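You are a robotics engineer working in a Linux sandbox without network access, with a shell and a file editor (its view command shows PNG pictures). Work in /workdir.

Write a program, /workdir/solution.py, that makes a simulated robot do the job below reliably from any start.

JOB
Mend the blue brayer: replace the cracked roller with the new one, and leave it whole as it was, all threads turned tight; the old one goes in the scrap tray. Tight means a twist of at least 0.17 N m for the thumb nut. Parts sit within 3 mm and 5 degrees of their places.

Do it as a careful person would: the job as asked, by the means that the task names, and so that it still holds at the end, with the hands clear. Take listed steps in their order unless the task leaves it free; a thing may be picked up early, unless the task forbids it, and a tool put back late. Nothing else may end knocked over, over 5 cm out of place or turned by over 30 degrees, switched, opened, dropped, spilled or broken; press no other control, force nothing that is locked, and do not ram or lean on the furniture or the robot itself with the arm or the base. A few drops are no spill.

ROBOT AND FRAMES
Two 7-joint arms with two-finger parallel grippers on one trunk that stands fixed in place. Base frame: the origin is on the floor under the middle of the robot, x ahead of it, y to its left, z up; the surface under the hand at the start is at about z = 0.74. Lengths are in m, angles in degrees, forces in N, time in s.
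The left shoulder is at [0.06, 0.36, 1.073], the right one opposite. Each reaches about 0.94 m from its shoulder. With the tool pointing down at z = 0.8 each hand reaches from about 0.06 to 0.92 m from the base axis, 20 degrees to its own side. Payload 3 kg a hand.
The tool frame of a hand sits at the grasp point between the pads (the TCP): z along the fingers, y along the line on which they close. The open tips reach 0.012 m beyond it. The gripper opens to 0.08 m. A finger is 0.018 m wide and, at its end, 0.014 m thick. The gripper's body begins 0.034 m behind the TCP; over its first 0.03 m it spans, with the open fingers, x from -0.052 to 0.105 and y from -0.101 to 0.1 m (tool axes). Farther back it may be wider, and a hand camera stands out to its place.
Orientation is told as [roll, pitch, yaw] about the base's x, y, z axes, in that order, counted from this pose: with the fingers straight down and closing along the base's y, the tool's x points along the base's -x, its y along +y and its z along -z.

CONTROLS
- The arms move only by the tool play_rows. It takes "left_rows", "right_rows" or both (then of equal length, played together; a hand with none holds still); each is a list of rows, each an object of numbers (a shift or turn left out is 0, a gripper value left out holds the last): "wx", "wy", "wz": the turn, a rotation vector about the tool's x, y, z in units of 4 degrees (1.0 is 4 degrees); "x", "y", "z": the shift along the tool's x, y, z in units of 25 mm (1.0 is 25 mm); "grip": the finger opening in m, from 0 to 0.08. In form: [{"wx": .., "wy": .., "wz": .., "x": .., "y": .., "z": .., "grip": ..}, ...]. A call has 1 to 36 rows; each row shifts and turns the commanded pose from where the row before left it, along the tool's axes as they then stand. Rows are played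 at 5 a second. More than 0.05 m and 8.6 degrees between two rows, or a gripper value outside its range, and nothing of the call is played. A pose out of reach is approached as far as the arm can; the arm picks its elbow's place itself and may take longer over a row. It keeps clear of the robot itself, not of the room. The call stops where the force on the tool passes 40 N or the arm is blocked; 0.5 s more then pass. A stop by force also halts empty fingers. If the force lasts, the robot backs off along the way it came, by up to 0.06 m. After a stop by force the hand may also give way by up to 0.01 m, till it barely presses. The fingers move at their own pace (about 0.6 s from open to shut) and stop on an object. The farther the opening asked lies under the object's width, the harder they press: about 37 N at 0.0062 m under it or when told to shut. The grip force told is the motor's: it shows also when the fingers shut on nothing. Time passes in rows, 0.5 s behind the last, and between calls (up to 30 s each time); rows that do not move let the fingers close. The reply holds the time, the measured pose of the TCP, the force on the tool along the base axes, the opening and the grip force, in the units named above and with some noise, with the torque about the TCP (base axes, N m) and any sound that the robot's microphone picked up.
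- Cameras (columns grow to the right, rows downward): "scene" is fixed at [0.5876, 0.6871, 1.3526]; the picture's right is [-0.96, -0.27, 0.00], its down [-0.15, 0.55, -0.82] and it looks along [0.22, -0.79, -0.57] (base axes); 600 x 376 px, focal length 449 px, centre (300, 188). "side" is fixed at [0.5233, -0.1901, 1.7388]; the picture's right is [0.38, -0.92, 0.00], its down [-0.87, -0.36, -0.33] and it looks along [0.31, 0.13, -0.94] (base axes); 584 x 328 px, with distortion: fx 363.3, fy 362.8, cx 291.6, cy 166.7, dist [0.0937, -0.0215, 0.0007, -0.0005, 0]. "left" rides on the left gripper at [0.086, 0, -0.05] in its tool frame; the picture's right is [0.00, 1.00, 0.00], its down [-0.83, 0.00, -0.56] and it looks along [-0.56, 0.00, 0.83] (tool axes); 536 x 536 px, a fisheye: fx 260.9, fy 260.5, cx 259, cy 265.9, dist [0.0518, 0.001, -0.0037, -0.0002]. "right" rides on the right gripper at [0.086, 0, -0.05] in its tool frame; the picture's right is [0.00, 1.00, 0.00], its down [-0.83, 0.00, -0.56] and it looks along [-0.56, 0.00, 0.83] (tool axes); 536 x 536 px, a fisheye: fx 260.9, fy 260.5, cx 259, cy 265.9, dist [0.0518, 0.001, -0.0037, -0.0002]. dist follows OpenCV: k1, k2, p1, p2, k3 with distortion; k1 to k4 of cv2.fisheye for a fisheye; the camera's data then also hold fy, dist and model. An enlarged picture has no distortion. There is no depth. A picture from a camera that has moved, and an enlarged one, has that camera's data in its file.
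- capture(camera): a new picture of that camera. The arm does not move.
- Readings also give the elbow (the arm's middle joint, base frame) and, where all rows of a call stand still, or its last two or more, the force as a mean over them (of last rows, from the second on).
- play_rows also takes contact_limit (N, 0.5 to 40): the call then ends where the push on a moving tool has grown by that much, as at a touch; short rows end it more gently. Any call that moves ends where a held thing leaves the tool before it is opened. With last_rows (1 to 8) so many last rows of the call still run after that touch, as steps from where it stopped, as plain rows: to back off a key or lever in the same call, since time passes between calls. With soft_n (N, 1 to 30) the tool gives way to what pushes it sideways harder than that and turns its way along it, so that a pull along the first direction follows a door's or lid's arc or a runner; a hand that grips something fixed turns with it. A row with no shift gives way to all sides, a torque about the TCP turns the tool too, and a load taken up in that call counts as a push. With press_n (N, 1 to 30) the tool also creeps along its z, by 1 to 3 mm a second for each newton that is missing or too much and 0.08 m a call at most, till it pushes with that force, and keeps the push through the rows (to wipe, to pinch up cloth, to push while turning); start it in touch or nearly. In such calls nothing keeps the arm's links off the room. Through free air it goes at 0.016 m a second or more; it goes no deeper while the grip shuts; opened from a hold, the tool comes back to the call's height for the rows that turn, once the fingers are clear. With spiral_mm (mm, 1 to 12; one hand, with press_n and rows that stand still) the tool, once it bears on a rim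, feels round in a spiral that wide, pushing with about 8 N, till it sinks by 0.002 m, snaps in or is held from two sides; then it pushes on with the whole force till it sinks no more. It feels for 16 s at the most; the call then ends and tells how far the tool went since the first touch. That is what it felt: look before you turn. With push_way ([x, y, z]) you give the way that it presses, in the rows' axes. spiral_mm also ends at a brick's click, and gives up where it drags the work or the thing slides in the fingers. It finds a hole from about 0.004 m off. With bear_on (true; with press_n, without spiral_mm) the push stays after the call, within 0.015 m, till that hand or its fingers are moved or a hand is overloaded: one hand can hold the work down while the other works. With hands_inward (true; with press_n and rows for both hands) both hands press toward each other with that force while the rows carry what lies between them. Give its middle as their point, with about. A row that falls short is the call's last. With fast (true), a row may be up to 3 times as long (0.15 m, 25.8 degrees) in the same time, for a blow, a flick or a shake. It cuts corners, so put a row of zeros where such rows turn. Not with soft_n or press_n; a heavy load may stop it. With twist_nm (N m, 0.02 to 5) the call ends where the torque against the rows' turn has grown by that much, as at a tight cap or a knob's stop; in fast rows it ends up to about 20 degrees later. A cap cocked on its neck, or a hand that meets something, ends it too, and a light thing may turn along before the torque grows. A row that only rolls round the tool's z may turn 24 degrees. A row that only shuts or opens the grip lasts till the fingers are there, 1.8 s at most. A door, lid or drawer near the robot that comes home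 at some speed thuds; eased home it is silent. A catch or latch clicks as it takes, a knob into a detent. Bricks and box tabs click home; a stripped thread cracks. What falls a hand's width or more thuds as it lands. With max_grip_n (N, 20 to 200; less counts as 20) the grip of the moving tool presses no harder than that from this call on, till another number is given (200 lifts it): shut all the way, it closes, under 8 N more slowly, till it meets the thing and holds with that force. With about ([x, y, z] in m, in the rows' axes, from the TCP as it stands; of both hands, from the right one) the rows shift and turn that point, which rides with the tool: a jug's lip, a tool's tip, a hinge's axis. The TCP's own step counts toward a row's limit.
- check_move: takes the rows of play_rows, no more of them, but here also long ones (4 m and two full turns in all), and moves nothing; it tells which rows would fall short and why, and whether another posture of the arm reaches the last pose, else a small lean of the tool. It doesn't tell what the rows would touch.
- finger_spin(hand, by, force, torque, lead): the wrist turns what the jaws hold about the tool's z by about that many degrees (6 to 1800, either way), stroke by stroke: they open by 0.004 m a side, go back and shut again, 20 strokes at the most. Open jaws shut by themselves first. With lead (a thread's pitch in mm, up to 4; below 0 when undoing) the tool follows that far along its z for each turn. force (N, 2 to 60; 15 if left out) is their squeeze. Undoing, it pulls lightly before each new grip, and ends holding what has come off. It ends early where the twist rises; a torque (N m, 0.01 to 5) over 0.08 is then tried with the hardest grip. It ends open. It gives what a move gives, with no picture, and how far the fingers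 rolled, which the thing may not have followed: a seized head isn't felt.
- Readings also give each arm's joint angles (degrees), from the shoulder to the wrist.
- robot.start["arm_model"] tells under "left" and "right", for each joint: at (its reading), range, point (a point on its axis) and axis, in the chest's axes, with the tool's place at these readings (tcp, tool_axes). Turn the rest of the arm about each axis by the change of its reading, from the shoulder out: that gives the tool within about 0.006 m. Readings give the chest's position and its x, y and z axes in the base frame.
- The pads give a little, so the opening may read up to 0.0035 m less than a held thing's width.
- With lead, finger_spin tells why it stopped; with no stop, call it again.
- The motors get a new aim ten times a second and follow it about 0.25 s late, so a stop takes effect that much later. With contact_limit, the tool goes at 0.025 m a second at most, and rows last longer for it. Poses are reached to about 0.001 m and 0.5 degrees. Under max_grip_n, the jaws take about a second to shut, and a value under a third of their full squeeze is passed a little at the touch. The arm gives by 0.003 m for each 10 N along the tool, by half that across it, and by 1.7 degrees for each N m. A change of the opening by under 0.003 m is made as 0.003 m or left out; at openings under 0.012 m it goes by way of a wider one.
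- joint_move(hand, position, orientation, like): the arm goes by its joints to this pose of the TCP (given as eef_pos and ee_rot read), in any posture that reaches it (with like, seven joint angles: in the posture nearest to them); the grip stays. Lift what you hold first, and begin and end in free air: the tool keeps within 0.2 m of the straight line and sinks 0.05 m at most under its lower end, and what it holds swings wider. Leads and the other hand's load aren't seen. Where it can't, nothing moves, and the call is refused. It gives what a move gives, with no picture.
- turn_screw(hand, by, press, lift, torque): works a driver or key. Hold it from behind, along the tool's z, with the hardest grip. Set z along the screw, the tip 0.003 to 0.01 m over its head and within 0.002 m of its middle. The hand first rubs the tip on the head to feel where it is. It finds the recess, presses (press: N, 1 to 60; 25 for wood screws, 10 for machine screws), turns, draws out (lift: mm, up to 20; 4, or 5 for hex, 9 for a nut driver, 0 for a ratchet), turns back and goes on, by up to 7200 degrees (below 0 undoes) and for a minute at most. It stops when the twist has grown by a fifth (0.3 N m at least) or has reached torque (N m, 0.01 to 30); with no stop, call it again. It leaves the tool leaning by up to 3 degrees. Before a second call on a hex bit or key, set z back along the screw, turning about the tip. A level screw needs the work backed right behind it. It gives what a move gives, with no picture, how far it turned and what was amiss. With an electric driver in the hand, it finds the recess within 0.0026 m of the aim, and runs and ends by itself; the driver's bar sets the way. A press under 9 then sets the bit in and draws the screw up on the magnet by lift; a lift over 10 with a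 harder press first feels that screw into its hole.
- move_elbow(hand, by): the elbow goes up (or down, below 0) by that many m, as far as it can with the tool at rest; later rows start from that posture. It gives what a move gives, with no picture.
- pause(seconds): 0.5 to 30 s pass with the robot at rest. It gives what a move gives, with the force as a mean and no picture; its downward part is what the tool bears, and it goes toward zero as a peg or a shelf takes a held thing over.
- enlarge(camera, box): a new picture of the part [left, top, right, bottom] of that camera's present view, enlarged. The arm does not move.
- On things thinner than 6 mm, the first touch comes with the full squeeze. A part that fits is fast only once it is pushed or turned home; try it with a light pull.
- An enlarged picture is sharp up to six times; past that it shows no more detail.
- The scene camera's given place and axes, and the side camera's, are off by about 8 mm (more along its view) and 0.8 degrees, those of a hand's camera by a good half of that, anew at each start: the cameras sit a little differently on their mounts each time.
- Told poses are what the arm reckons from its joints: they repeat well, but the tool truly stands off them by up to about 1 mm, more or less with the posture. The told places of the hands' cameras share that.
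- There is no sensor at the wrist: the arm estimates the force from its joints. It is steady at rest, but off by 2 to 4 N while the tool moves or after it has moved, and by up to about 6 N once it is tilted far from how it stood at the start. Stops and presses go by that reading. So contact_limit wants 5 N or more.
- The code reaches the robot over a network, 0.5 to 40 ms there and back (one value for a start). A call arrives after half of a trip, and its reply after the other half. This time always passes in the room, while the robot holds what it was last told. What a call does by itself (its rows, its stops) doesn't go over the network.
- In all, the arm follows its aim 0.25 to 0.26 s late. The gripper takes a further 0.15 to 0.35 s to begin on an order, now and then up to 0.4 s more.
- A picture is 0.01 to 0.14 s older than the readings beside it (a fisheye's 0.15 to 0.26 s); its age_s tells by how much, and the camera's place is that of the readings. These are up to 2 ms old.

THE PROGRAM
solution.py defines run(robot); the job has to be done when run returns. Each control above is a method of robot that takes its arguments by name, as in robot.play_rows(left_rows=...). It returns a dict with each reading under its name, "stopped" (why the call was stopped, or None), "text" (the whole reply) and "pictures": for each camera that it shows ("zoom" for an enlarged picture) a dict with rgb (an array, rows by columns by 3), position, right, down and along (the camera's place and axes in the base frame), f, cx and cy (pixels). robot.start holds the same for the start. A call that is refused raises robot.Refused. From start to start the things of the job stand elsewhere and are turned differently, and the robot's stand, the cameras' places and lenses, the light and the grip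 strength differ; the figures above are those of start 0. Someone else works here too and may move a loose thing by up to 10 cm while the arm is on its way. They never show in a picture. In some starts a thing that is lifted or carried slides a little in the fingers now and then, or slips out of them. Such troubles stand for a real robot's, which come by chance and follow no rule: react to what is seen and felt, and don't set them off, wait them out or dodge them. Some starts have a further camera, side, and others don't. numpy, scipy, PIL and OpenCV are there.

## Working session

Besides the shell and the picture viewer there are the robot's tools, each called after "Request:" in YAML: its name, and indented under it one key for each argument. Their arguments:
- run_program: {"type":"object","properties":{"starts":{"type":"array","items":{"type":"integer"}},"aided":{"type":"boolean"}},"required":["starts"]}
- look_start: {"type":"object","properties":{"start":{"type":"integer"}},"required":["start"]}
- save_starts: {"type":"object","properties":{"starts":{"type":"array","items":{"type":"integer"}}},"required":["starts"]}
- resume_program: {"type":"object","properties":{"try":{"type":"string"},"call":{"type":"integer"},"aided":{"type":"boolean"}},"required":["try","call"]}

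Start 0 reads:
time_s: 0.0
left_eef_pos: [0.5953, 0.1594, 1.0178]
left_ee_rot: [0.0, 0.0, 0.0]
left_contact_force: [0.0, -0.1, -0.1]
left_ft_torque: [0.01, 0.0, 0.0]
left_finger_gap: 0.0799
left_gripper_force: 0.0
left_joint angles: [17.5, 7.1, 3.1, 117.7, -0.5, 55.2, 20.9]
left_elbow: [0.1742, 0.3189, 1.3761]
right_eef_pos: [0.6122, -0.2995, 0.9937]
right_ee_rot: [0.0, 0.0, 0.0]
right_contact_force: [0.0, -0.1, 0.0]
right_ft_torque: [0.01, 0.0, 0.0]
right_finger_gap: 0.0799
right_gripper_force: 0.0
right_joint angles: [4.3, 6.3, 2.0, 122.6, -0.3, 51.0, 6.5]
right_elbow: [0.1759, -0.348, 1.378]
chest position: [-0.0, -0.0, 1.0731]
chest axes: [[1.0, 0.0, 0.0], [0.0, 1.0, 0.0], [0.0, 0.0, 1.0]]
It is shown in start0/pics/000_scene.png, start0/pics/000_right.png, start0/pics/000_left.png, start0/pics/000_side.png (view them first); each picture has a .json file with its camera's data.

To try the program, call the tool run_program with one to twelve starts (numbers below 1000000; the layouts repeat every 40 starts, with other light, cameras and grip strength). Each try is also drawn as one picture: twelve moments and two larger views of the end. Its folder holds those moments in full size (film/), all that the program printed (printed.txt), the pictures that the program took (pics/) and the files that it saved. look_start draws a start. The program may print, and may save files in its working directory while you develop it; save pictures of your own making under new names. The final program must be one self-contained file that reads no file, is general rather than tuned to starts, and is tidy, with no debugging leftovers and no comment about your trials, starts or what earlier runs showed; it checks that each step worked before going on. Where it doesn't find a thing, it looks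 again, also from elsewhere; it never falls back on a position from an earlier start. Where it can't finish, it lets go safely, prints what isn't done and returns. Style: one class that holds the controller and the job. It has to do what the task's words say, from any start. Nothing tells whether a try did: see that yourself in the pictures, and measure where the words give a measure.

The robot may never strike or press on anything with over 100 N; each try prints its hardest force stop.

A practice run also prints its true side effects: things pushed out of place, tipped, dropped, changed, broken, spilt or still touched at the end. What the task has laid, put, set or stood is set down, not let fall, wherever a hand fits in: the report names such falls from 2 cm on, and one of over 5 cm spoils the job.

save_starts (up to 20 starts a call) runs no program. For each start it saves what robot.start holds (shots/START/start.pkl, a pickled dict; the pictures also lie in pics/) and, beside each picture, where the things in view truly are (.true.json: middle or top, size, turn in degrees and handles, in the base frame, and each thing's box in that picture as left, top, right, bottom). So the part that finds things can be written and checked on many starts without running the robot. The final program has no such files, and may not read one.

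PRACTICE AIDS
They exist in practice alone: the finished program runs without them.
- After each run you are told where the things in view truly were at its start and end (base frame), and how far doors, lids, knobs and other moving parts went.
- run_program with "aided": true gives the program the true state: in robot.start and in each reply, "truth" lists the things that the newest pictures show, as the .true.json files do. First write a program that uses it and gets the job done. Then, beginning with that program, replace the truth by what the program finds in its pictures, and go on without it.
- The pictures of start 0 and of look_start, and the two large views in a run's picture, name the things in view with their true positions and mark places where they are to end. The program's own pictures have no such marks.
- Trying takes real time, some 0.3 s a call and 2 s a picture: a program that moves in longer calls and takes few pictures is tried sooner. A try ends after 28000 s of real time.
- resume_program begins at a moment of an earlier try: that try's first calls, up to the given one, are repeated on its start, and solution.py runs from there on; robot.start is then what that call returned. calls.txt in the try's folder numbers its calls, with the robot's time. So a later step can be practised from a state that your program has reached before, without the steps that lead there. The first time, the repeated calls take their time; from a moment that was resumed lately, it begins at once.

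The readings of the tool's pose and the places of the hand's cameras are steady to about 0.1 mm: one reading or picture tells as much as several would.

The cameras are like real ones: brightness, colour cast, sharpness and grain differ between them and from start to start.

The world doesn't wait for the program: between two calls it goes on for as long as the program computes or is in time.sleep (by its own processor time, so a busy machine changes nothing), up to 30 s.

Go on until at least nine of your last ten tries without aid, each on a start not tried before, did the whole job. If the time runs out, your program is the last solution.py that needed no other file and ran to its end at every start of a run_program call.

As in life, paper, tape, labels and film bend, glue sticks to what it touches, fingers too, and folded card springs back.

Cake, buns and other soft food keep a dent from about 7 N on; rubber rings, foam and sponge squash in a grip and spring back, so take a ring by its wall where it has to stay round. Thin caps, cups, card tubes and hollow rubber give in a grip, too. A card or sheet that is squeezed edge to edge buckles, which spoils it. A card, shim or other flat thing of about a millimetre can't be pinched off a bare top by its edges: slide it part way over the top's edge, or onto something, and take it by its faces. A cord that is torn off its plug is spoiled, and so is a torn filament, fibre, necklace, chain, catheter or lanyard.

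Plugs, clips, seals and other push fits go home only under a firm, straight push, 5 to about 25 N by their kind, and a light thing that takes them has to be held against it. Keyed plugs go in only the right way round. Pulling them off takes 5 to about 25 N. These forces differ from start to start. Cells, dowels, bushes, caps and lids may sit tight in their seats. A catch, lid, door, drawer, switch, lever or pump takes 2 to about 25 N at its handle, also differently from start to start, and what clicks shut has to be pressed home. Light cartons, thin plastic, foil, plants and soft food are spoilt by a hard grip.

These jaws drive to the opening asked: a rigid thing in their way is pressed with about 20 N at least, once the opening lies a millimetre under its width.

```bash
cd /workdir; ls -laR . | head -50; cat start0/pics/*.json; nproc; free -g; python3 -c "import cv2, scipy, numpy; print(cv2.__version__, scipy.__version__, numpy.__version__)"
```

```text
.:
total 16
drwxr-xr-x  4 agent agent 4096 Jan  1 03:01 .
drwxr-xr-x 22 root  root  4096 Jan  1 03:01 ..
drwxr-xr-x  2 agent agent 4096 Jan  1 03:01 pics
drwxr-xr-x  3 agent agent 4096 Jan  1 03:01 start0

./pics:
total 8
drwxr-xr-x 2 agent agent 4096 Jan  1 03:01 .
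drwxr-xr-x 4 agent agent 4096 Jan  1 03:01 ..

./start0:
total 12
drwxr-xr-x 3 agent agent 4096 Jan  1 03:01 .
drwxr-xr-x 4 agent agent 4096 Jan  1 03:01 ..
drwxr-xr-x 2 agent agent 4096 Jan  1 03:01 pics

./start0/pics:
total 1416
drwxr-xr-x 2 agent agent   4096 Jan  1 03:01 .
drwxr-xr-x 3 agent agent   4096 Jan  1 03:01 ..
-rw-r--r-- 1 agent agent    272 Jan  1  1970 000_left.json
-rw-r--r-- 1 agent agent 372794 Jan  1  1970 000_left.png
-rw-r--r-- 1 agent agent    269 Jan  1  1970 000_right.json
-rw-r--r-- 1 agent agent 390161 Jan  1  1970 000_right.png
-rw-r--r-- 1 agent agent    199 Jan  1  1970 000_scene.json
-rw-r--r-- 1 agent agent 342167 Jan  1  1970 000_scene.png
-rw-r--r-- 1 agent agent    277 Jan  1  1970 000_side.json
-rw-r--r-- 1 agent agent 308832 Jan  1  1970 000_side.png
{"position": [0.5096, 0.1598, 1.0696], "right": [-0.0011, 1.0, -0.0002], "down": [0.8264, 0.0011, 0.5631], "along": [0.5631, 0.0005, -0.8264], "f": 260.9, "cx": 259.0, "cy": 265.9, "fy": 260.5, "dist": [0.0518, 0.001, -0.0037, -0.0002], "model": "fisheye", "age_s": 0.217}{"position": [0.5262, -0.2995, 1.0446], "right": [-0.0015, 1.0, -0.0001], "down": [0.8264, 0.0013, 0.563], "along": [0.563, 0.0008, -0.8264], "f": 260.9, "cx": 259.0, "cy": 265.9, "fy": 260.5, "dist": [0.0518, 0.001, -0.0037, -0.0002], "model": "fisheye", "age_s": 0.2}{"position": [0.5876, 0.6871, 1.3526], "right": [-0.9641, -0.2657, 0.0], "down": [-0.1526, 0.5535, -0.8188], "along": [0.2176, -0.7893, -0.5741], "f": 448.8, "cx": 300.0, "cy": 188.0, "age_s": 0.052}{"position": [0.5233, -0.1901, 1.7388], "right": [0.3829, -0.9238, 0.0], "down": [-0.8717, -0.3613, -0.3311], "along": [0.3058, 0.1268, -0.9436], "f": 363.3, "cx": 291.6, "cy": 166.7, "fy": 362.8, "dist": [0.0937, -0.0215, 0.0007, -0.0005, 0], "model": "radial",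 "age_s": 0.07}2
               total        used        free      shared  buff/cache   available
Mem:               3           0           3           0           0           3
Swap:              0           0           0
4.12.0 1.16.1 2.3.5
```

View /workdir/start0/pics/000_scene.png

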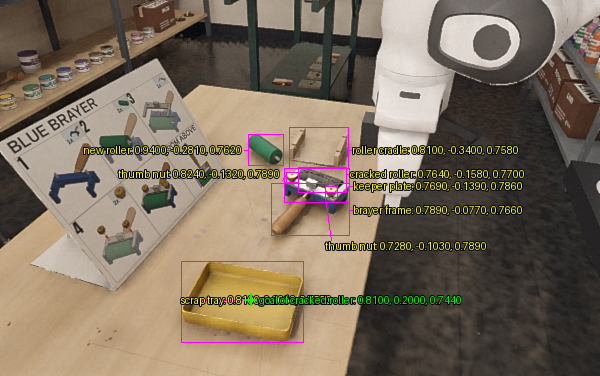

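View /workdir/start0/pics/000_right.png

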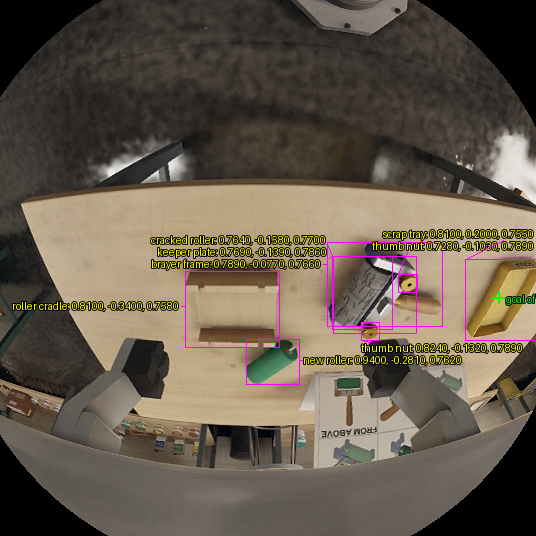

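View /workdir/start0/pics/000_left.png

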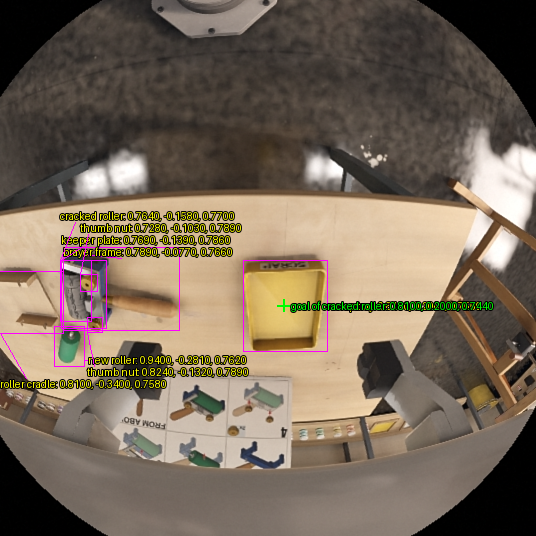

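View /workdir/start0/pics/000_side.png

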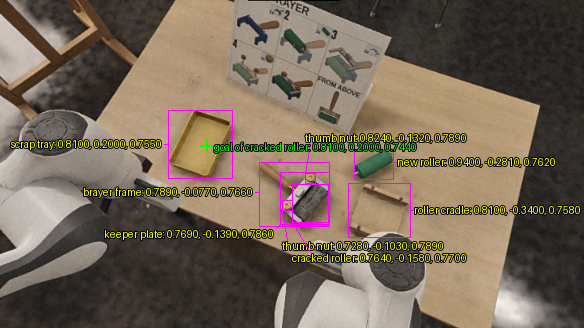

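Request:
save_starts:
  starts: [0,1,2,3,4,5,6,7,8,9,10,11,12,13,14,15,16,17,18,19]

```text
shots/0: start.pkl, pics/000_scene.true.json, pics/000_right.true.json, pics/000_left.true.json, pics/000_side.true.json
shots/1: start.pkl, pics/000_scene.true.json, pics/000_right.true.json, pics/000_left.true.json, pics/000_side.true.json
shots/2: start.pkl, pics/000_scene.true.json, pics/000_right.true.json, pics/000_left.true.json, pics/000_side.true.json
shots/3: start.pkl, pics/000_scene.true.json, pics/000_right.true.json, pics/000_left.true.json, pics/000_side.true.json
shots/4: start.pkl, pics/000_scene.true.json, pics/000_right.true.json, pics/000_left.true.json, pics/000_side.true.json
shots/5: start.pkl, pics/000_scene.true.json, pics/000_right.true.json, pics/000_left.true.json, pics/000_side.true.json
shots/6: start.pkl, pics/000_scene.true.json, pics/000_right.true.json, pics/000_left.true.json, pics/000_side.true.json
shots/7: start.pkl, pics/000_scene.true.json, pics/000_right.true.json, pics/000_left.true.json, pics/000_side.true.json
shots/8: start.pkl, pics/000_scene.true.json, pics/000_right.true.json, pics/000_left.true.json, pics/000_side.true.json
shots/9: start.pkl, pics/000_scene.true.json, pics/000_right.true.json, pics/000_left.true.json, pics/000_side.true.json
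shots/10: start.pkl, pics/000_scene.true.json, pics/000_right.true.json, pics/000_left.true.json, pics/000_side.true.json
shots/11: start.pkl, pics/000_scene.true.json, pics/000_right.true.json, pics/000_left.true.json, pics/000_side.true.json
shots/12: start.pkl, pics/000_scene.true.json, pics/000_right.true.json, pics/000_left.true.json, pics/000_side.true.json
shots/13: start.pkl, pics/000_scene.true.json, pics/000_right.true.json, pics/000_left.true.json, pics/000_side.true.json
shots/14: start.pkl, pics/000_scene.true.json, pics/000_right.true.json, pics/000_left.true.json, pics/000_side.true.json
shots/15: start.pkl, pics/000_scene.true.json, pics/000_right.true.json, pics/000_left.true.json, pics/000_side.true.json
shots/16: start.pkl, pics/000_scene.true.json, pics/000_right.true.json, pics/000_left.true.json, pics/000_side.true.json
shots/17: start.pkl, pics/000_scene.true.json, pics/000_right.true.json, pics/000_left.true.json, pics/000_side.true.json
shots/18: start.pkl, pics/000_scene.true.json, pics/000_right.true.json, pics/000_left.true.json, pics/000_side.true.json
shots/19: start.pkl, pics/000_scene.true.json, pics/000_right.true.json, pics/000_left.true.json, pics/000_side.true.json
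```

Request:
save_starts:
  starts: [20,21,22,23,24,25,26,27,28,29,30,31,32,33,34,35,36,37,38,39]

```text
shots/20: start.pkl, pics/000_scene.true.json, pics/000_right.true.json, pics/000_left.true.json, pics/000_side.true.json
shots/21: start.pkl, pics/000_scene.true.json, pics/000_right.true.json, pics/000_left.true.json, pics/000_side.true.json
shots/22: start.pkl, pics/000_scene.true.json, pics/000_right.true.json, pics/000_left.true.json, pics/000_side.true.json
shots/23: start.pkl, pics/000_scene.true.json, pics/000_right.true.json, pics/000_left.true.json, pics/000_side.true.json
shots/24: start.pkl, pics/000_scene.true.json, pics/000_right.true.json, pics/000_left.true.json, pics/000_side.true.json
shots/25: start.pkl, pics/000_scene.true.json, pics/000_right.true.json, pics/000_left.true.json, pics/000_side.true.json
shots/26: start.pkl, pics/000_scene.true.json, pics/000_right.true.json, pics/000_left.true.json, pics/000_side.true.json
shots/27: start.pkl, pics/000_scene.true.json, pics/000_right.true.json, pics/000_left.true.json, pics/000_side.true.json
shots/28: start.pkl, pics/000_scene.true.json, pics/000_right.true.json, pics/000_left.true.json, pics/000_side.true.json
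shots/29: start.pkl, pics/000_scene.true.json, pics/000_right.true.json, pics/000_left.true.json, pics/000_side.true.json
shots/30: start.pkl, pics/000_scene.true.json, pics/000_right.true.json, pics/000_left.true.json, pics/000_side.true.json
shots/31: start.pkl, pics/000_scene.true.json, pics/000_right.true.json, pics/000_left.true.json, pics/000_side.true.json
shots/32: start.pkl, pics/000_scene.true.json, pics/000_right.true.json, pics/000_left.true.json, pics/000_side.true.json
shots/33: start.pkl, pics/000_scene.true.json, pics/000_right.true.json, pics/000_left.true.json, pics/000_side.true.json
shots/34: start.pkl, pics/000_scene.true.json, pics/000_right.true.json, pics/000_left.true.json, pics/000_side.true.json
shots/35: start.pkl, pics/000_scene.true.json, pics/000_right.true.json, pics/000_left.true.json, pics/000_side.true.json
shots/36: start.pkl, pics/000_scene.true.json, pics/000_right.true.json, pics/000_left.true.json, pics/000_side.true.json
shots/37: start.pkl, pics/000_scene.true.json, pics/000_right.true.json, pics/000_left.true.json, pics/000_side.true.json
shots/38: start.pkl, pics/000_scene.true.json, pics/000_right.true.json, pics/000_left.true.json, pics/000_side.true.json
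shots/39: start.pkl, pics/000_scene.true.json, pics/000_right.true.json, pics/000_left.true.json, pics/000_side.true.json
```

```bash
cd /workdir; ls -R shots/0; cat shots/0/pics/000_scene.true.json; python3 -c "
import pickle
s=pickle.load(open('shots/0/start.pkl','rb'))
for k,v in s.items():
    if k=='pictures':
        for c,p in v.items(): print(c,{a:(b if a!='rgb' else b.shape) for a,b in p.items()})
    else: print(k,':',v)
"
```

```text
shots/0:
pics
start.pkl

shots/0/pics:
000_left.json
000_left.png
000_left.true.json
000_right.json
000_right.png
000_right.true.json
000_scene.json
000_scene.png
000_scene.true.json
000_side.json
000_side.png
000_side.true.json
{"time_s": 0.0, "things": [{"name": "brayer frame", "centre": [0.789, -0.077, 0.766], "size": [0.13, 0.2, 0.052], "yaw": -17.0, "tilt": 0, "foot_top_z": [0.74, 0.792], "box": [271, 183, 349, 235]}, {"name": "new roller", "centre": [0.94, -0.281, 0.762], "size": [0.128, 0.043, 0.043], "yaw": -37.0, "tilt": 0, "foot_top_z": [0.74, 0.783], "box": [248, 134, 283, 165]}, {"name": "keeper plate", "centre": [0.769, -0.139, 0.786], "size": [0.13, 0.069, 0.02], "yaw": -17.0, "tilt": 0, "foot_top_z": [0.776, 0.796], "box": [284, 168, 349, 202]}, {"name": "thumb nut", "centre": [0.728, -0.103, 0.789], "size": [0.025, 0.025, 0.016], "yaw": -17.0, "tilt": 0, "foot_top_z": [0.781, 0.797], "box": [325, 186, 337, 197]}, {"name": "thumb nut", "centre": [0.824, -0.132, 0.789], "size": [0.025, 0.025, 0.016], "yaw": -17.0, "tilt": 0, "foot_top_z": [0.781, 0.797], "box": [286, 172, 298, 182]}, {"name": "cracked roller", "centre": [0.764, -0.158, 0.77], "size": [0.128, 0.043, 0.043], "yaw": -17.0, "tilt": 0, "foot_top_z": [0.749, 0.792], "box": [298, 167, 346, 192]}, {"name": "scrap", "top": [0.81, 0.2, 0.744], "size": [0.114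, 0.174], "yaw": -87.0}, {"name": "roller cradle", "centre": [0.81, -0.34, 0.758], "size": [0.13, 0.126, 0.036], "yaw": 0.0, "tilt": 0, "foot_top_z": [0.74, 0.776], "box": [289, 127, 348, 168]}, {"name": "scrap tray", "centre": [0.81, 0.2, 0.755], "size": [0.12, 0.18, 0.03], "yaw": -87.0, "tilt": 0, "foot_top_z": [0.74, 0.77], "box": [181, 261, 303, 342]}]}stopped : None
text : time_s: 0.0
left_eef_pos: [0.5953, 0.1594, 1.0178]
left_ee_rot: [0.0, 0.0, 0.0]
left_contact_force: [0.0, -0.1, -0.1]
left_ft_torque: [0.01, 0.0, 0.0]
left_finger_gap: 0.0799
left_gripper_force: 0.0
left_joint angles: [17.5, 7.1, 3.1, 117.7, -0.5, 55.2, 20.9]
left_elbow: [0.1742, 0.3189, 1.3761]
right_eef_pos: [0.6122, -0.2995, 0.9937]
right_ee_rot: [0.0, 0.0, 0.0]
right_contact_force: [0.0, -0.1, 0.0]
right_ft_torque: [0.01, 0.0, 0.0]
right_finger_gap: 0.0799
right_gripper_force: 0.0
right_joint angles: [4.3, 6.3, 2.0, 122.6, -0.3, 51.0, 6.5]
right_elbow: [0.1759, -0.348, 1.378]
chest position: [-0.0, -0.0, 1.0731]
chest axes: [[1.0, 0.0, 0.0], [0.0, 1.0, 0.0], [0.0, 0.0, 1.0]]
time_s : 0.0
left_eef_pos : [0.5953, 0.1594, 1.0178]
left_ee_rot : [0.0, 0.0, 0.0]
left_contact_force : [0.0, -0.1, -0.1]
left_ft_torque : [0.01, 0.0, 0.0]
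left_finger_gap : 0.0799
left_gripper_force : 0.0
left_joint angles : [17.5, 7.1, 3.1, 117.7, -0.5, 55.2, 20.9]
left_elbow : [0.1742, 0.3189, 1.3761]
right_eef_pos : [0.6122, -0.2995, 0.9937]
right_ee_rot : [0.0, 0.0, 0.0]
right_contact_force : [0.0, -0.1, 0.0]
right_ft_torque : [0.01, 0.0, 0.0]
right_finger_gap : 0.0799
right_gripper_force : 0.0
right_joint angles : [4.3, 6.3, 2.0, 122.6, -0.3, 51.0, 6.5]
right_elbow : [0.1759, -0.348, 1.378]
chest position : [-0.0, -0.0, 1.0731]
chest axes : [[1.0, 0.0, 0.0], [0.0, 1.0, 0.0], [0.0, 0.0, 1.0]]
scene {'position': array([0.5876, 0.6871, 1.3526]), 'right': array([-0.9641, -0.2657,  0.    ]), 'down': array([-0.1526,  0.5535, -0.8188]), 'along': array([ 0.2176, -0.7893, -0.5741]), 'f': 448.8, 'cx': 300.0, 'cy': 188.0, 'age_s': 0.052, 'rgb': (376, 600, 3)}
right {'position': array([ 0.5262, -0.2995,  1.0446]), 'right': array([-1.5e-03,  1.0e+00, -1.0e-04]), 'down': array([0.8264, 0.0013, 0.563 ]), 'along': array([ 5.630e-01,  8.000e-04, -8.264e-01]), 'f': 260.9, 'cx': 259.0, 'cy': 265.9, 'fy': 260.5, 'dist': array([ 0.0518,  0.001 , -0.0037, -0.0002]), 'model': 'fisheye', 'age_s': 0.2, 'rgb': (536, 536, 3)}
left {'position': array([0.5096, 0.1598, 1.0696]), 'right': array([-1.1e-03,  1.0e+00, -2.0e-04]), 'down': array([0.8264, 0.0011, 0.5631]), 'along': array([ 5.631e-01,  5.000e-04, -8.264e-01]), 'f': 260.9, 'cx': 259.0, 'cy': 265.9, 'fy': 260.5, 'dist': array([ 0.0518,  0.001 , -0.0037, -0.0002]), 'model': 'fisheye', 'age_s': 0.217, 'rgb': (536, 536, 3)}
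side {'position': array([ 0.5233, -0.1901,  1.7388]), 'right': array([ 0.3829, -0.9238,  0.    ]), 'down': array([-0.8717, -0.3613, -0.3311]), 'along': array([ 0.3058,  0.1268, -0.9436]), 'f': 363.3, 'cx': 291.6, 'cy': 166.7, 'fy': 362.8, 'dist': array([ 0.0937, -0.0215,  0.0007, -0.0005,  0.    ]), 'model': 'radial', 'age_s': 0.07, 'rgb': (328, 584, 3)}
arm_model : {'left': {'at': [17.52, 7.11, 3.13, 117.71, -0.46, 55.17, 20.88], 'range': [[-164.0, 164.0], [-99.0, 99.0], [-164.0, 164.0], [6.0, 174.0], [-164.0, 164.0], [-33.0, 179.0], [-209.0, 119.0]], 'point': [[0.06, 0.36, 0.0], [0.06, 0.36, 0.0], [0.0973, 0.3482, 0.3136], [0.1739, 0.3193, 0.3034], [0.5127, 0.1908, 0.1519], [0.5127, 0.1908, 0.1519], [0.595, 0.1594, 0.0449]], 'axis': [[0.0, 0.0, -1.0], [0.301, 0.9536, 0.0], [-0.118, 0.0373, -0.9923], [0.3521, 0.9359, -0.0068], [-0.7671, 0.2927, 0.5709], [0.3564, 0.9343, -0.0002], [-0.0003, 0.0004, 1.0]], 'slides': [False, False, False, False, False, False, False], 'tcp': [0.595, 0.1593, -0.0551], 'tool_axes': [[-1.0, 0.0, -0.0003], [0.0, 1.0, -0.0004], [0.0003, -0.0004, -1.0]]}, 'right': {'at': [4.31, 6.35, 1.99, 122.61, -0.31, 51.03, 6.45], 'range': [[-164.0, 164.0], [-99.0, 99.0], [-164.0, 164.0], [6.0, 174.0], [-164.0, 164.0], [-33.0, 179.0], [-209.0, 119.0]], 'point': [[0.06, -0.36, 0.0], [0.06, -0.36, 0.0], [0.0948, -0.3574, 0.3141], [0.1763, -0.3484, 0.305], [0.5246, -0.3093, 0.1277], [0.5246, -0.3093, 0.1277], [0.6121, -0.2994, 0.0207]], 'axis': [[0.0, 0.0, 1.0], [-0.0751, 0.9972, 0.0], [0.1102, 0.0083, 0.9939], [-0.1094, 0.994, 0.0038], [0.7727, 0.0875, -0.6287], [-0.1128, 0.9936, -0.0004], [0.0003, -0.0003, -1.0]], 'slides': [False, False, False, False, False, False, False], 'tcp': [0.6121, -0.2995, -0.0793], 'tool_axes': [[-1.0, -0.0005, -0.0003], [-0.0005, 1.0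, -0.0003], [0.0003, -0.0003, -1.0]]}}
```

```bash
cd /workdir; cat > tools_list.py <<'E'
import json,pickle,glob
for s in range(40):
    st=pickle.load(open(f'shots/{s}/start.pkl','rb'))
    th={}
    for f in glob.glob(f'shots/{s}/pics/*.true.json'):
        for t in json.load(open(f))['things']:
            th[(t['name'],tuple(t.get('centre',t.get('top'))))]=t
    print('---',s,list(st['pictures']),st['left_eef_pos'],st['right_eef_pos'],st['chest position'], st['left_ee_rot'],st['right_ee_rot'])
    for k in sorted(th):
        t=th[k]
        if t['name']=='scrap':continue
        print('   ',t['name'],k[1],t['size'],t['yaw'],t.get('tilt'),t.get('foot_top_z'))
E
python3 tools_list.py | head -130
```

```text
--- 0 ['scene', 'right', 'left', 'side'] [0.5953, 0.1594, 1.0178] [0.6122, -0.2995, 0.9937] [-0.0, -0.0, 1.0731] [0.0, 0.0, 0.0] [0.0, 0.0, 0.0]
    brayer frame (0.789, -0.077, 0.766) [0.13, 0.2, 0.052] -17.0 0 [0.74, 0.792]
    cracked roller (0.764, -0.158, 0.77) [0.128, 0.043, 0.043] -17.0 0 [0.749, 0.792]
    keeper plate (0.769, -0.139, 0.786) [0.13, 0.069, 0.02] -17.0 0 [0.776, 0.796]
    new roller (0.94, -0.281, 0.762) [0.128, 0.043, 0.043] -37.0 0 [0.74, 0.783]
    roller cradle (0.81, -0.34, 0.758) [0.13, 0.126, 0.036] 0.0 0 [0.74, 0.776]
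    scrap tray (0.81, 0.2, 0.755) [0.12, 0.18, 0.03] -87.0 0 [0.74, 0.77]
    thumb nut (0.728, -0.103, 0.789) [0.025, 0.025, 0.016] -17.0 0 [0.781, 0.797]
    thumb nut (0.824, -0.132, 0.789) [0.025, 0.025, 0.016] -17.0 0 [0.781, 0.797]
--- 1 ['scene', 'right', 'left', 'side'] [0.49, 0.3106, 1.0445] [0.5608, -0.0941, 1.0132] [0.0001, 0.0, 1.0732] [0.0, 0.0, 0.0] [-0.1, -0.2, -0.3]
    brayer frame (0.679, 0.139, 0.766) [0.13, 0.2, 0.052] -30.0 0 [0.74, 0.792]
    cracked roller (0.637, 0.066, 0.77) [0.128, 0.043, 0.043] -30.0 0 [0.749, 0.792]
    keeper plate (0.647, 0.083, 0.786) [0.13, 0.069, 0.02] -30.0 0 [0.776, 0.796]
    new roller (0.695, -0.121, 0.77) [0.128, 0.043, 0.043] 14.0 0 [0.749, 0.792]
    roller cradle (0.705, -0.16, 0.758) [0.13, 0.126, 0.036] 14.0 0 [0.74, 0.776]
    scrap tray (0.71, 0.35, 0.755) [0.12, 0.18, 0.03] -87.0 0 [0.74, 0.77]
    thumb nut (0.615, 0.127, 0.789) [0.025, 0.025, 0.016] -30.0 0 [0.781, 0.797]
    thumb nut (0.701, 0.078, 0.789) [0.025, 0.025, 0.016] -30.0 0 [0.781, 0.797]
--- 2 ['scene', 'right', 'left', 'side'] [0.5147, 0.1576, 1.0607] [0.5758, -0.3517, 1.0324] [0.0001, 0.0001, 1.0727] [0.0, 0.0, 0.1] [0.0, 0.0, 0.0]
    brayer frame (0.635, -0.133, 0.766) [0.13, 0.2, 0.052] -5.0 0 [0.74, 0.792]
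    cracked roller (0.628, -0.217, 0.77) [0.128, 0.043, 0.043] -5.0 0 [0.749, 0.792]
    keeper plate (0.629, -0.197, 0.786) [0.13, 0.069, 0.02] -5.0 0 [0.776, 0.796]
    new roller (0.82, -0.096, 0.762) [0.128, 0.043, 0.043] 105.0 0 [0.74, 0.783]
    roller cradle (0.71, -0.39, 0.758) [0.13, 0.126, 0.036] 0.0 0 [0.74, 0.776]
    scrap tray (0.71, 0.15, 0.755) [0.12, 0.18, 0.03] -87.0 0 [0.74, 0.77]
    thumb nut (0.581, -0.171, 0.789) [0.025, 0.025, 0.016] -5.0 0 [0.781, 0.797]
    thumb nut (0.681, -0.179, 0.789) [0.025, 0.025, 0.016] -5.0 0 [0.781, 0.797]
--- 3 ['scene', 'right', 'left', 'side'] [0.4871, 0.1734, 0.9943] [0.4718, -0.2844, 1.0888] [-0.0001, -0.0, 1.0729] [0.0, 0.0, 0.1] [0.0, 0.0, 0.1]
    brayer frame (0.79, -0.031, 0.766) [0.13, 0.2, 0.052] -54.0 0 [0.74, 0.792]
    cracked roller (0.722, -0.08, 0.77) [0.128, 0.043, 0.043] -54.0 0 [0.749, 0.792]
    keeper plate (0.738, -0.069, 0.786) [0.13, 0.069, 0.02] -54.0 0 [0.776, 0.796]
    new roller (0.812, -0.368, 0.768) [0.128, 0.043, 0.043] 105.0 0 [0.746, 0.789]
    scrap tray (0.81, 0.2, 0.755) [0.12, 0.18, 0.03] -87.0 0 [0.74, 0.77]
    thumb nut (0.727, -0.015, 0.789) [0.025, 0.025, 0.016] -54.0 0 [0.781, 0.797]
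    thumb nut (0.785, -0.096, 0.789) [0.025, 0.025, 0.016] -54.0 0 [0.781, 0.797]
--- 4 ['scene', 'right', 'left', 'side'] [0.5561, 0.1657, 1.0821] [0.5213, -0.4112, 1.054] [-0.0, -0.0001, 1.073] [0.0, 0.0, 0.0] [0.0, 0.0, 0.2]
    brayer frame (0.703, -0.113, 0.766) [0.13, 0.2, 0.052] 4.0 0 [0.74, 0.792]
    cracked roller (0.709, -0.197, 0.77) [0.128, 0.043, 0.043] 4.0 0 [0.749, 0.792]
    keeper plate (0.708, -0.178, 0.786) [0.13, 0.069, 0.02] 4.0 0 [0.776, 0.796]
    new roller (0.751, -0.282, 0.762) [0.128, 0.043, 0.043] -21.0 0 [0.74, 0.783]
    roller cradle (0.718, -0.388, 0.758) [0.13, 0.126, 0.036] 16.0 0 [0.74, 0.776]
    scrap tray (0.71, 0.15, 0.755) [0.12, 0.18, 0.03] -87.0 0 [0.74, 0.77]
    thumb nut (0.656, -0.159, 0.789) [0.025, 0.025, 0.016] 4.0 0 [0.781, 0.797]
    thumb nut (0.756, -0.152, 0.789) [0.025, 0.025, 0.016] 4.0 0 [0.781, 0.797]
--- 5 ['scene', 'right', 'left', 'side'] [0.6225, 0.2222, 1.069] [0.5159, -0.2576, 1.0775] [-0.0001, -0.0001, 1.0731] [0.0, 0.0, 0.0] [0.0, 0.0, -0.1]
    brayer frame (0.743, 0.037, 0.766) [0.13, 0.2, 0.052] -23.0 0 [0.74, 0.792]
    cracked roller (0.711, -0.04, 0.77) [0.128, 0.043, 0.043] -23.0 0 [0.749, 0.792]
    keeper plate (0.718, -0.022, 0.786) [0.13, 0.069, 0.02] -23.0 0 [0.776, 0.796]
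    new roller (0.691, -0.165, 0.762) [0.128, 0.043, 0.043] 162.0 0 [0.74, 0.783]
    roller cradle (0.76, -0.29, 0.758) [0.13, 0.126, 0.036] 0.0 0 [0.74, 0.776]
    scrap tray (0.76, 0.25, 0.755) [0.12, 0.18, 0.03] -87.0 0 [0.74, 0.77]
    thumb nut (0.681, 0.018, 0.789) [0.025, 0.025, 0.016] -23.0 0 [0.781, 0.797]
    thumb nut (0.773, -0.021, 0.789) [0.025, 0.025, 0.016] -23.0 0 [0.781, 0.797]
--- 6 ['scene', 'right', 'left', 'side'] [0.5699, 0.1104, 1.0156] [0.4706, -0.275, 1.0086] [0.0001, -0.0, 1.073] [-0.1, -0.1, 0.0] [0.1, 0.0, -0.1]
    brayer frame (0.619, -0.106, 0.766) [0.13, 0.2, 0.052] 1.0 0 [0.74, 0.792]
    cracked roller (0.621, -0.19, 0.77) [0.128, 0.043, 0.043] 1.0 0 [0.749, 0.792]
    keeper plate (0.621, -0.17, 0.786) [0.13, 0.069, 0.02] 1.0 0 [0.776, 0.796]
    new roller (0.775, -0.205, 0.762) [0.128, 0.043, 0.043] -131.0 0 [0.74, 0.783]
    roller cradle (0.71, -0.34, 0.758) [0.13, 0.126, 0.036] 0.0 0 [0.74, 0.776]
    scrap tray (0.71, 0.2, 0.755) [0.12, 0.18, 0.03] -87.0 0 [0.74, 0.77]
    thumb nut (0.57, -0.149, 0.789) [0.025, 0.025, 0.016] 1.0 0 [0.781, 0.797]
    thumb nut (0.67, -0.147, 0.789) [0.025, 0.025, 0.016] 1.0 0 [0.781, 0.797]
--- 7 ['scene', 'right', 'left', 'side'] [0.5121, 0.2173, 1.0827] [0.5579, -0.2192, 1.01] [-0.0, -0.0001, 1.073] [0.0, 0.0, 0.1] [0.0, 0.0, 0.0]
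    brayer frame (0.771, -0.013, 0.766) [0.13, 0.2, 0.052] 9.0 0 [0.74, 0.792]
    cracked roller (0.783, -0.096, 0.77) [0.128, 0.043, 0.043] 9.0 0 [0.749, 0.792]
    keeper plate (0.78, -0.076, 0.786) [0.13, 0.069, 0.02] 9.0 0 [0.776, 0.796]
    new roller (0.861, -0.261, 0.767) [0.128, 0.043, 0.043] 61.0 6 [0.738, 0.795]
    roller cradle (0.823, -0.32, 0.758) [0.13, 0.126, 0.036] -26.0 0 [0.74, 0.776]
    scrap tray (0.76, 0.25, 0.755) [0.12, 0.18, 0.03] -87.0 0 [0.74, 0.77]
    thumb nut (0.728, -0.062, 0.789) [0.025, 0.025, 0.016] 9.0 0 [0.781, 0.797]
    thumb nut (0.826, -0.046, 0.789) [0.025, 0.025, 0.016] 9.0 0 [0.781, 0.797]
--- 8 ['scene', 'right', 'left', 'side'] [0.5402, 0.2207, 1.0316] [0.5433, -0.2313, 1.0901] [-0.0, -0.0001, 1.073] [0.0, 0.2, 0.0] [0.0, 0.0, -0.1]
    brayer frame (0.742, 0.051, 0.766) [0.13, 0.2, 0.052] 46.0 0 [0.74, 0.792]
    cracked roller (0.803, -0.008, 0.77) [0.128, 0.043, 0.043] 46.0 0 [0.749, 0.792]
    keeper plate (0.789, 0.006, 0.786) [0.13, 0.069, 0.02] 46.0 0 [0.776, 0.796]
    new roller (0.768, -0.231, 0.765) [0.128, 0.043, 0.043] 119.0 5 [0.738, 0.792]
    roller cradle (0.755, -0.325, 0.758) [0.13, 0.126, 0.036] -12.0 0 [0.74, 0.776]
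    scrap tray (0.71, 0.25, 0.755) [0.12, 0.18, 0.03] -87.0 0 [0.74, 0.77]
    thumb nut (0.738, -0.014, 0.789) [0.025, 0.025, 0.016] 46.0 0 [0.781, 0.797]
    thumb nut (0.807, 0.057, 0.789) [0.025, 0.025, 0.016] 46.0 0 [0.781, 0.797]
--- 9 ['scene', 'right', 'left', 'side'] [0.5076, 0.1385, 1.0774] [0.4423, -0.3628, 1.0927] [-0.0, -0.0001, 1.073] [0.0, -0.1, -0.1] [0.1, 0.0, 0.0]
    brayer frame (0.746, -0.133, 0.766) [0.13, 0.2, 0.052] -59.0 0 [0.74, 0.792]
    cracked roller (0.674, -0.176, 0.77) [0.128, 0.043, 0.043] -59.0 0 [0.749, 0.792]
    keeper plate (0.691, -0.166, 0.786) [0.13, 0.069, 0.02] -59.0 0 [0.776, 0.796]
    new roller (0.788, -0.389, 0.77) [0.128, 0.043, 0.043] 0.0 0 [0.749, 0.792]
    scrap tray (0.76, 0.15, 0.755) [0.12, 0.18, 0.03] -87.0 0 [0.74, 0.77]
    thumb nut (0.685, -0.112, 0.789) [0.025, 0.025, 0.016] -59.0 0 [0.781, 0.797]
    thumb nut (0.736, -0.198, 0.789) [0.025, 0.025, 0.016] -59.0 0 [0.781, 0.797]
--- 10 ['scene', 'right', 'left', 'side'] [0.5566, 0.2112, 1.0182] [0.5698, -0.2928, 1.0525] [0.0001, 0.0001, 1.0731] [0.0, 0.0, 0.1] [0.0, -0.1, 0.1]
    brayer frame (0.662, -0.063, 0.766) [0.13, 0.2, 0.052] 48.0 0 [0.74, 0.792]
    cracked roller (0.725, -0.119, 0.77) [0.128, 0.043, 0.043] 48.0 0 [0.749, 0.792]
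    keeper plate (0.71, -0.106, 0.786) [0.13, 0.069, 0.02] 48.0 0 [0.776, 0.796]
    new roller (0.71, -0.279, 0.762) [0.128, 0.043, 0.043] 15.0 0 [0.74, 0.783]
    roller cradle (0.71, -0.39, 0.758) [0.13, 0.126, 0.036] 0.0 0 [0.74, 0.776]
    scrap tray (0.71, 0.15, 0.755) [0.12, 0.18, 0.03] -87.0 0 [0.74, 0.77]
    thumb nut (0.66, -0.128, 0.789) [0.025, 0.025, 0.016] 48.0 0 [0.781, 0.797]
    thumb nut (0.727, -0.053, 0.789) [0.025, 0.025, 0.016] 48.0 0 [0.781, 0.797]
--- 11 ['scene', 'right', 'left', 'side'] [0.6146, 0.2096, 1.0135] [0.594, -0.2681, 1.0753] [0.0, -0.0003, 1.0731] [0.0, 0.0, 0.1] [0.0, 0.0, 0.0]
    brayer frame (0.665, -0.076, 0.766) [0.13, 0.2, 0.052] 41.0 0 [0.74, 0.792]
    cracked roller (0.72, -0.139, 0.77) [0.128, 0.043, 0.043] 41.0 0 [0.749, 0.792]
    keeper plate (0.707, -0.125, 0.786) [0.13, 0.069, 0.02] 41.0 0 [0.776, 0.796]
    new roller (0.838, 0.09, 0.762) [0.128, 0.043, 0.043] -111.0 0 [0.74, 0.783]
    roller cradle (0.71, -0.29, 0.758) [0.13, 0.126, 0.036] 0.0 0 [0.74, 0.776]
    scrap tray (0.71, 0.25, 0.755) [0.12, 0.18, 0.03] -87.0 0 [0.74, 0.77]
    thumb nut (0.655, -0.14, 0.789) [0.025, 0.025, 0.016] 41.0 0 [0.781, 0.797]
    thumb nut (0.73, -0.075, 0.789) [0.025, 0.025, 0.016] 41.0 0 [0.781, 0.797]
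--- 12 ['scene', 'right', 'left', 'side'] [0.5744, 0.2369, 1.0155] [0.5062, -0.2306, 1.038] [-0.0002, 0.0001, 1.073] [-0.1, 0.0, 0.3] [0.0, 0.0, 0.1]
    brayer frame (0.723, -0.052, 0.766) [0.13, 0.2, 0.052] -20.0 0 [0.74, 0.792]
    cracked roller (0.694, -0.131, 0.77) [0.128, 0.043, 0.043] -20.0 0 [0.749, 0.792]
    keeper plate (0.701, -0.113, 0.786) [0.13, 0.069, 0.02] -20.0 0 [0.776, 0.796]
    new roller (0.826, -0.218, 0.762) [0.128, 0.043, 0.043] -4.0 0 [0.74, 0.783]
    roller cradle (0.76, -0.34, 0.758) [0.13, 0.126, 0.036] 0.0 0 [0.74, 0.776]
    scrap tray (0.76, 0.2, 0.755) [0.12, 0.18, 0.03] -87.0 0 [0.74, 0.77]
    thumb nut (0.661, -0.074, 0.789) [0.025, 0.025, 0.016] -20.0 0 [0.781, 0.797]
    thumb nut (0.755, -0.108, 0.789) [0.025, 0.025, 0.016] -20.0 0 [0.781, 0.797]
--- 13 ['scene', 'right', 'left', 'side'] [0.4851, 0.1947, 0.9975] [0.4945, -0.2339, 1.0698] [-0.0002, 0.0001, 1.0731] [0.0, 0.0, 0.0] [0.1, 0.1, -0.1]
    brayer frame (0.736, 0.05, 0.766) [0.13, 0.2, 0.052] -27.0 0 [0.74, 0.792]
    cracked roller (0.697, -0.025, 0.77) [0.128, 0.043, 0.043] -27.0 0 [0.749, 0.792]
    keeper plate (0.706, -0.008, 0.786) [0.13, 0.069, 0.02] -27.0 0 [0.776, 0.796]
    new roller (0.709, -0.3, 0.768) [0.128, 0.043, 0.043] 98.0 0 [0.746, 0.789]
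    roller cradle (0.733, -0.278, 0.758) [0.13, 0.126, 0.036] 5.0 0 [0.74, 0.776]
    scrap tray (0.71, 0.25, 0.755) [0.12, 0.18, 0.03] -87.0 0 [0.74, 0.77]
    thumb nut (0.672, 0.035, 0.789) [0.025, 0.025, 0.016] -27.0 0 [0.781, 0.797]
    thumb nut (0.761, -0.01, 0.789) [0.025, 0.025, 0.016] -27.0 0 [0.781, 0.797]
--- 14 ['scene', 'right', 'left', 'side'] [0.5831, 0.2761, 1.0281] [0.5537, -0.2784, 1.0234] [-0.0, -0.0001, 1.073] [0.0, 0.0, 0.0] [0.0, 0.0, 0.0]
    brayer frame (0.756, 0.033, 0.766) [0.13, 0.2, 0.052] -7.0 0 [0.74, 0.792]
    cracked roller (0.746, -0.051, 0.77) [0.128, 0.043, 0.043] -7.0 0 [0.749, 0.792]
    keeper plate (0.748, -0.031, 0.786) [0.13, 0.069, 0.02] -7.0 0 [0.776, 0.796]
    new roller (0.566, -0.083, 0.762) [0.128, 0.043, 0.043] 90.0 0 [0.74, 0.783]
    roller cradle (0.71, -0.24, 0.758) [0.13, 0.126, 0.036] 0.0 0 [0.74, 0.776]Traceback (most recent call last):
  File "/workdir/tools_list.py", line 12, in <module>
    print('   ',t['name'],k[1],t['size'],t['yaw'],t.get('tilt'),t.get('foot_top_z'))
    ~~~~~^^^^^^^^^^^^^^^^^^^^^^^^^^^^^^^^^^^^^^^^^^^^^^^^^^^^^^^^^^^^^^^^^^^^^^^^^^^
BrokenPipeError: [Errno 32] Broken pipe
```

```bash
cd /workdir; mkdir -p view; python3 -c "
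import cv2,numpy as np
for k in range(2):
    ims=[]
    for s in range(k*12,k*12+12):
        im=cv2.imread(f'shots/{s}/pics/000_scene.png'); im=cv2.resize(im,(600,376)); cv2.putText(im,str(s),(5,25),0,0.9,(0,0,255),2); ims.append(im)
    cv2.imwrite(f'view/scenes{k}.png',np.vstack([np.hstack(ims[i*3:i*3+3]) for i in range(4)]))
"
```

```text
(no output)
```

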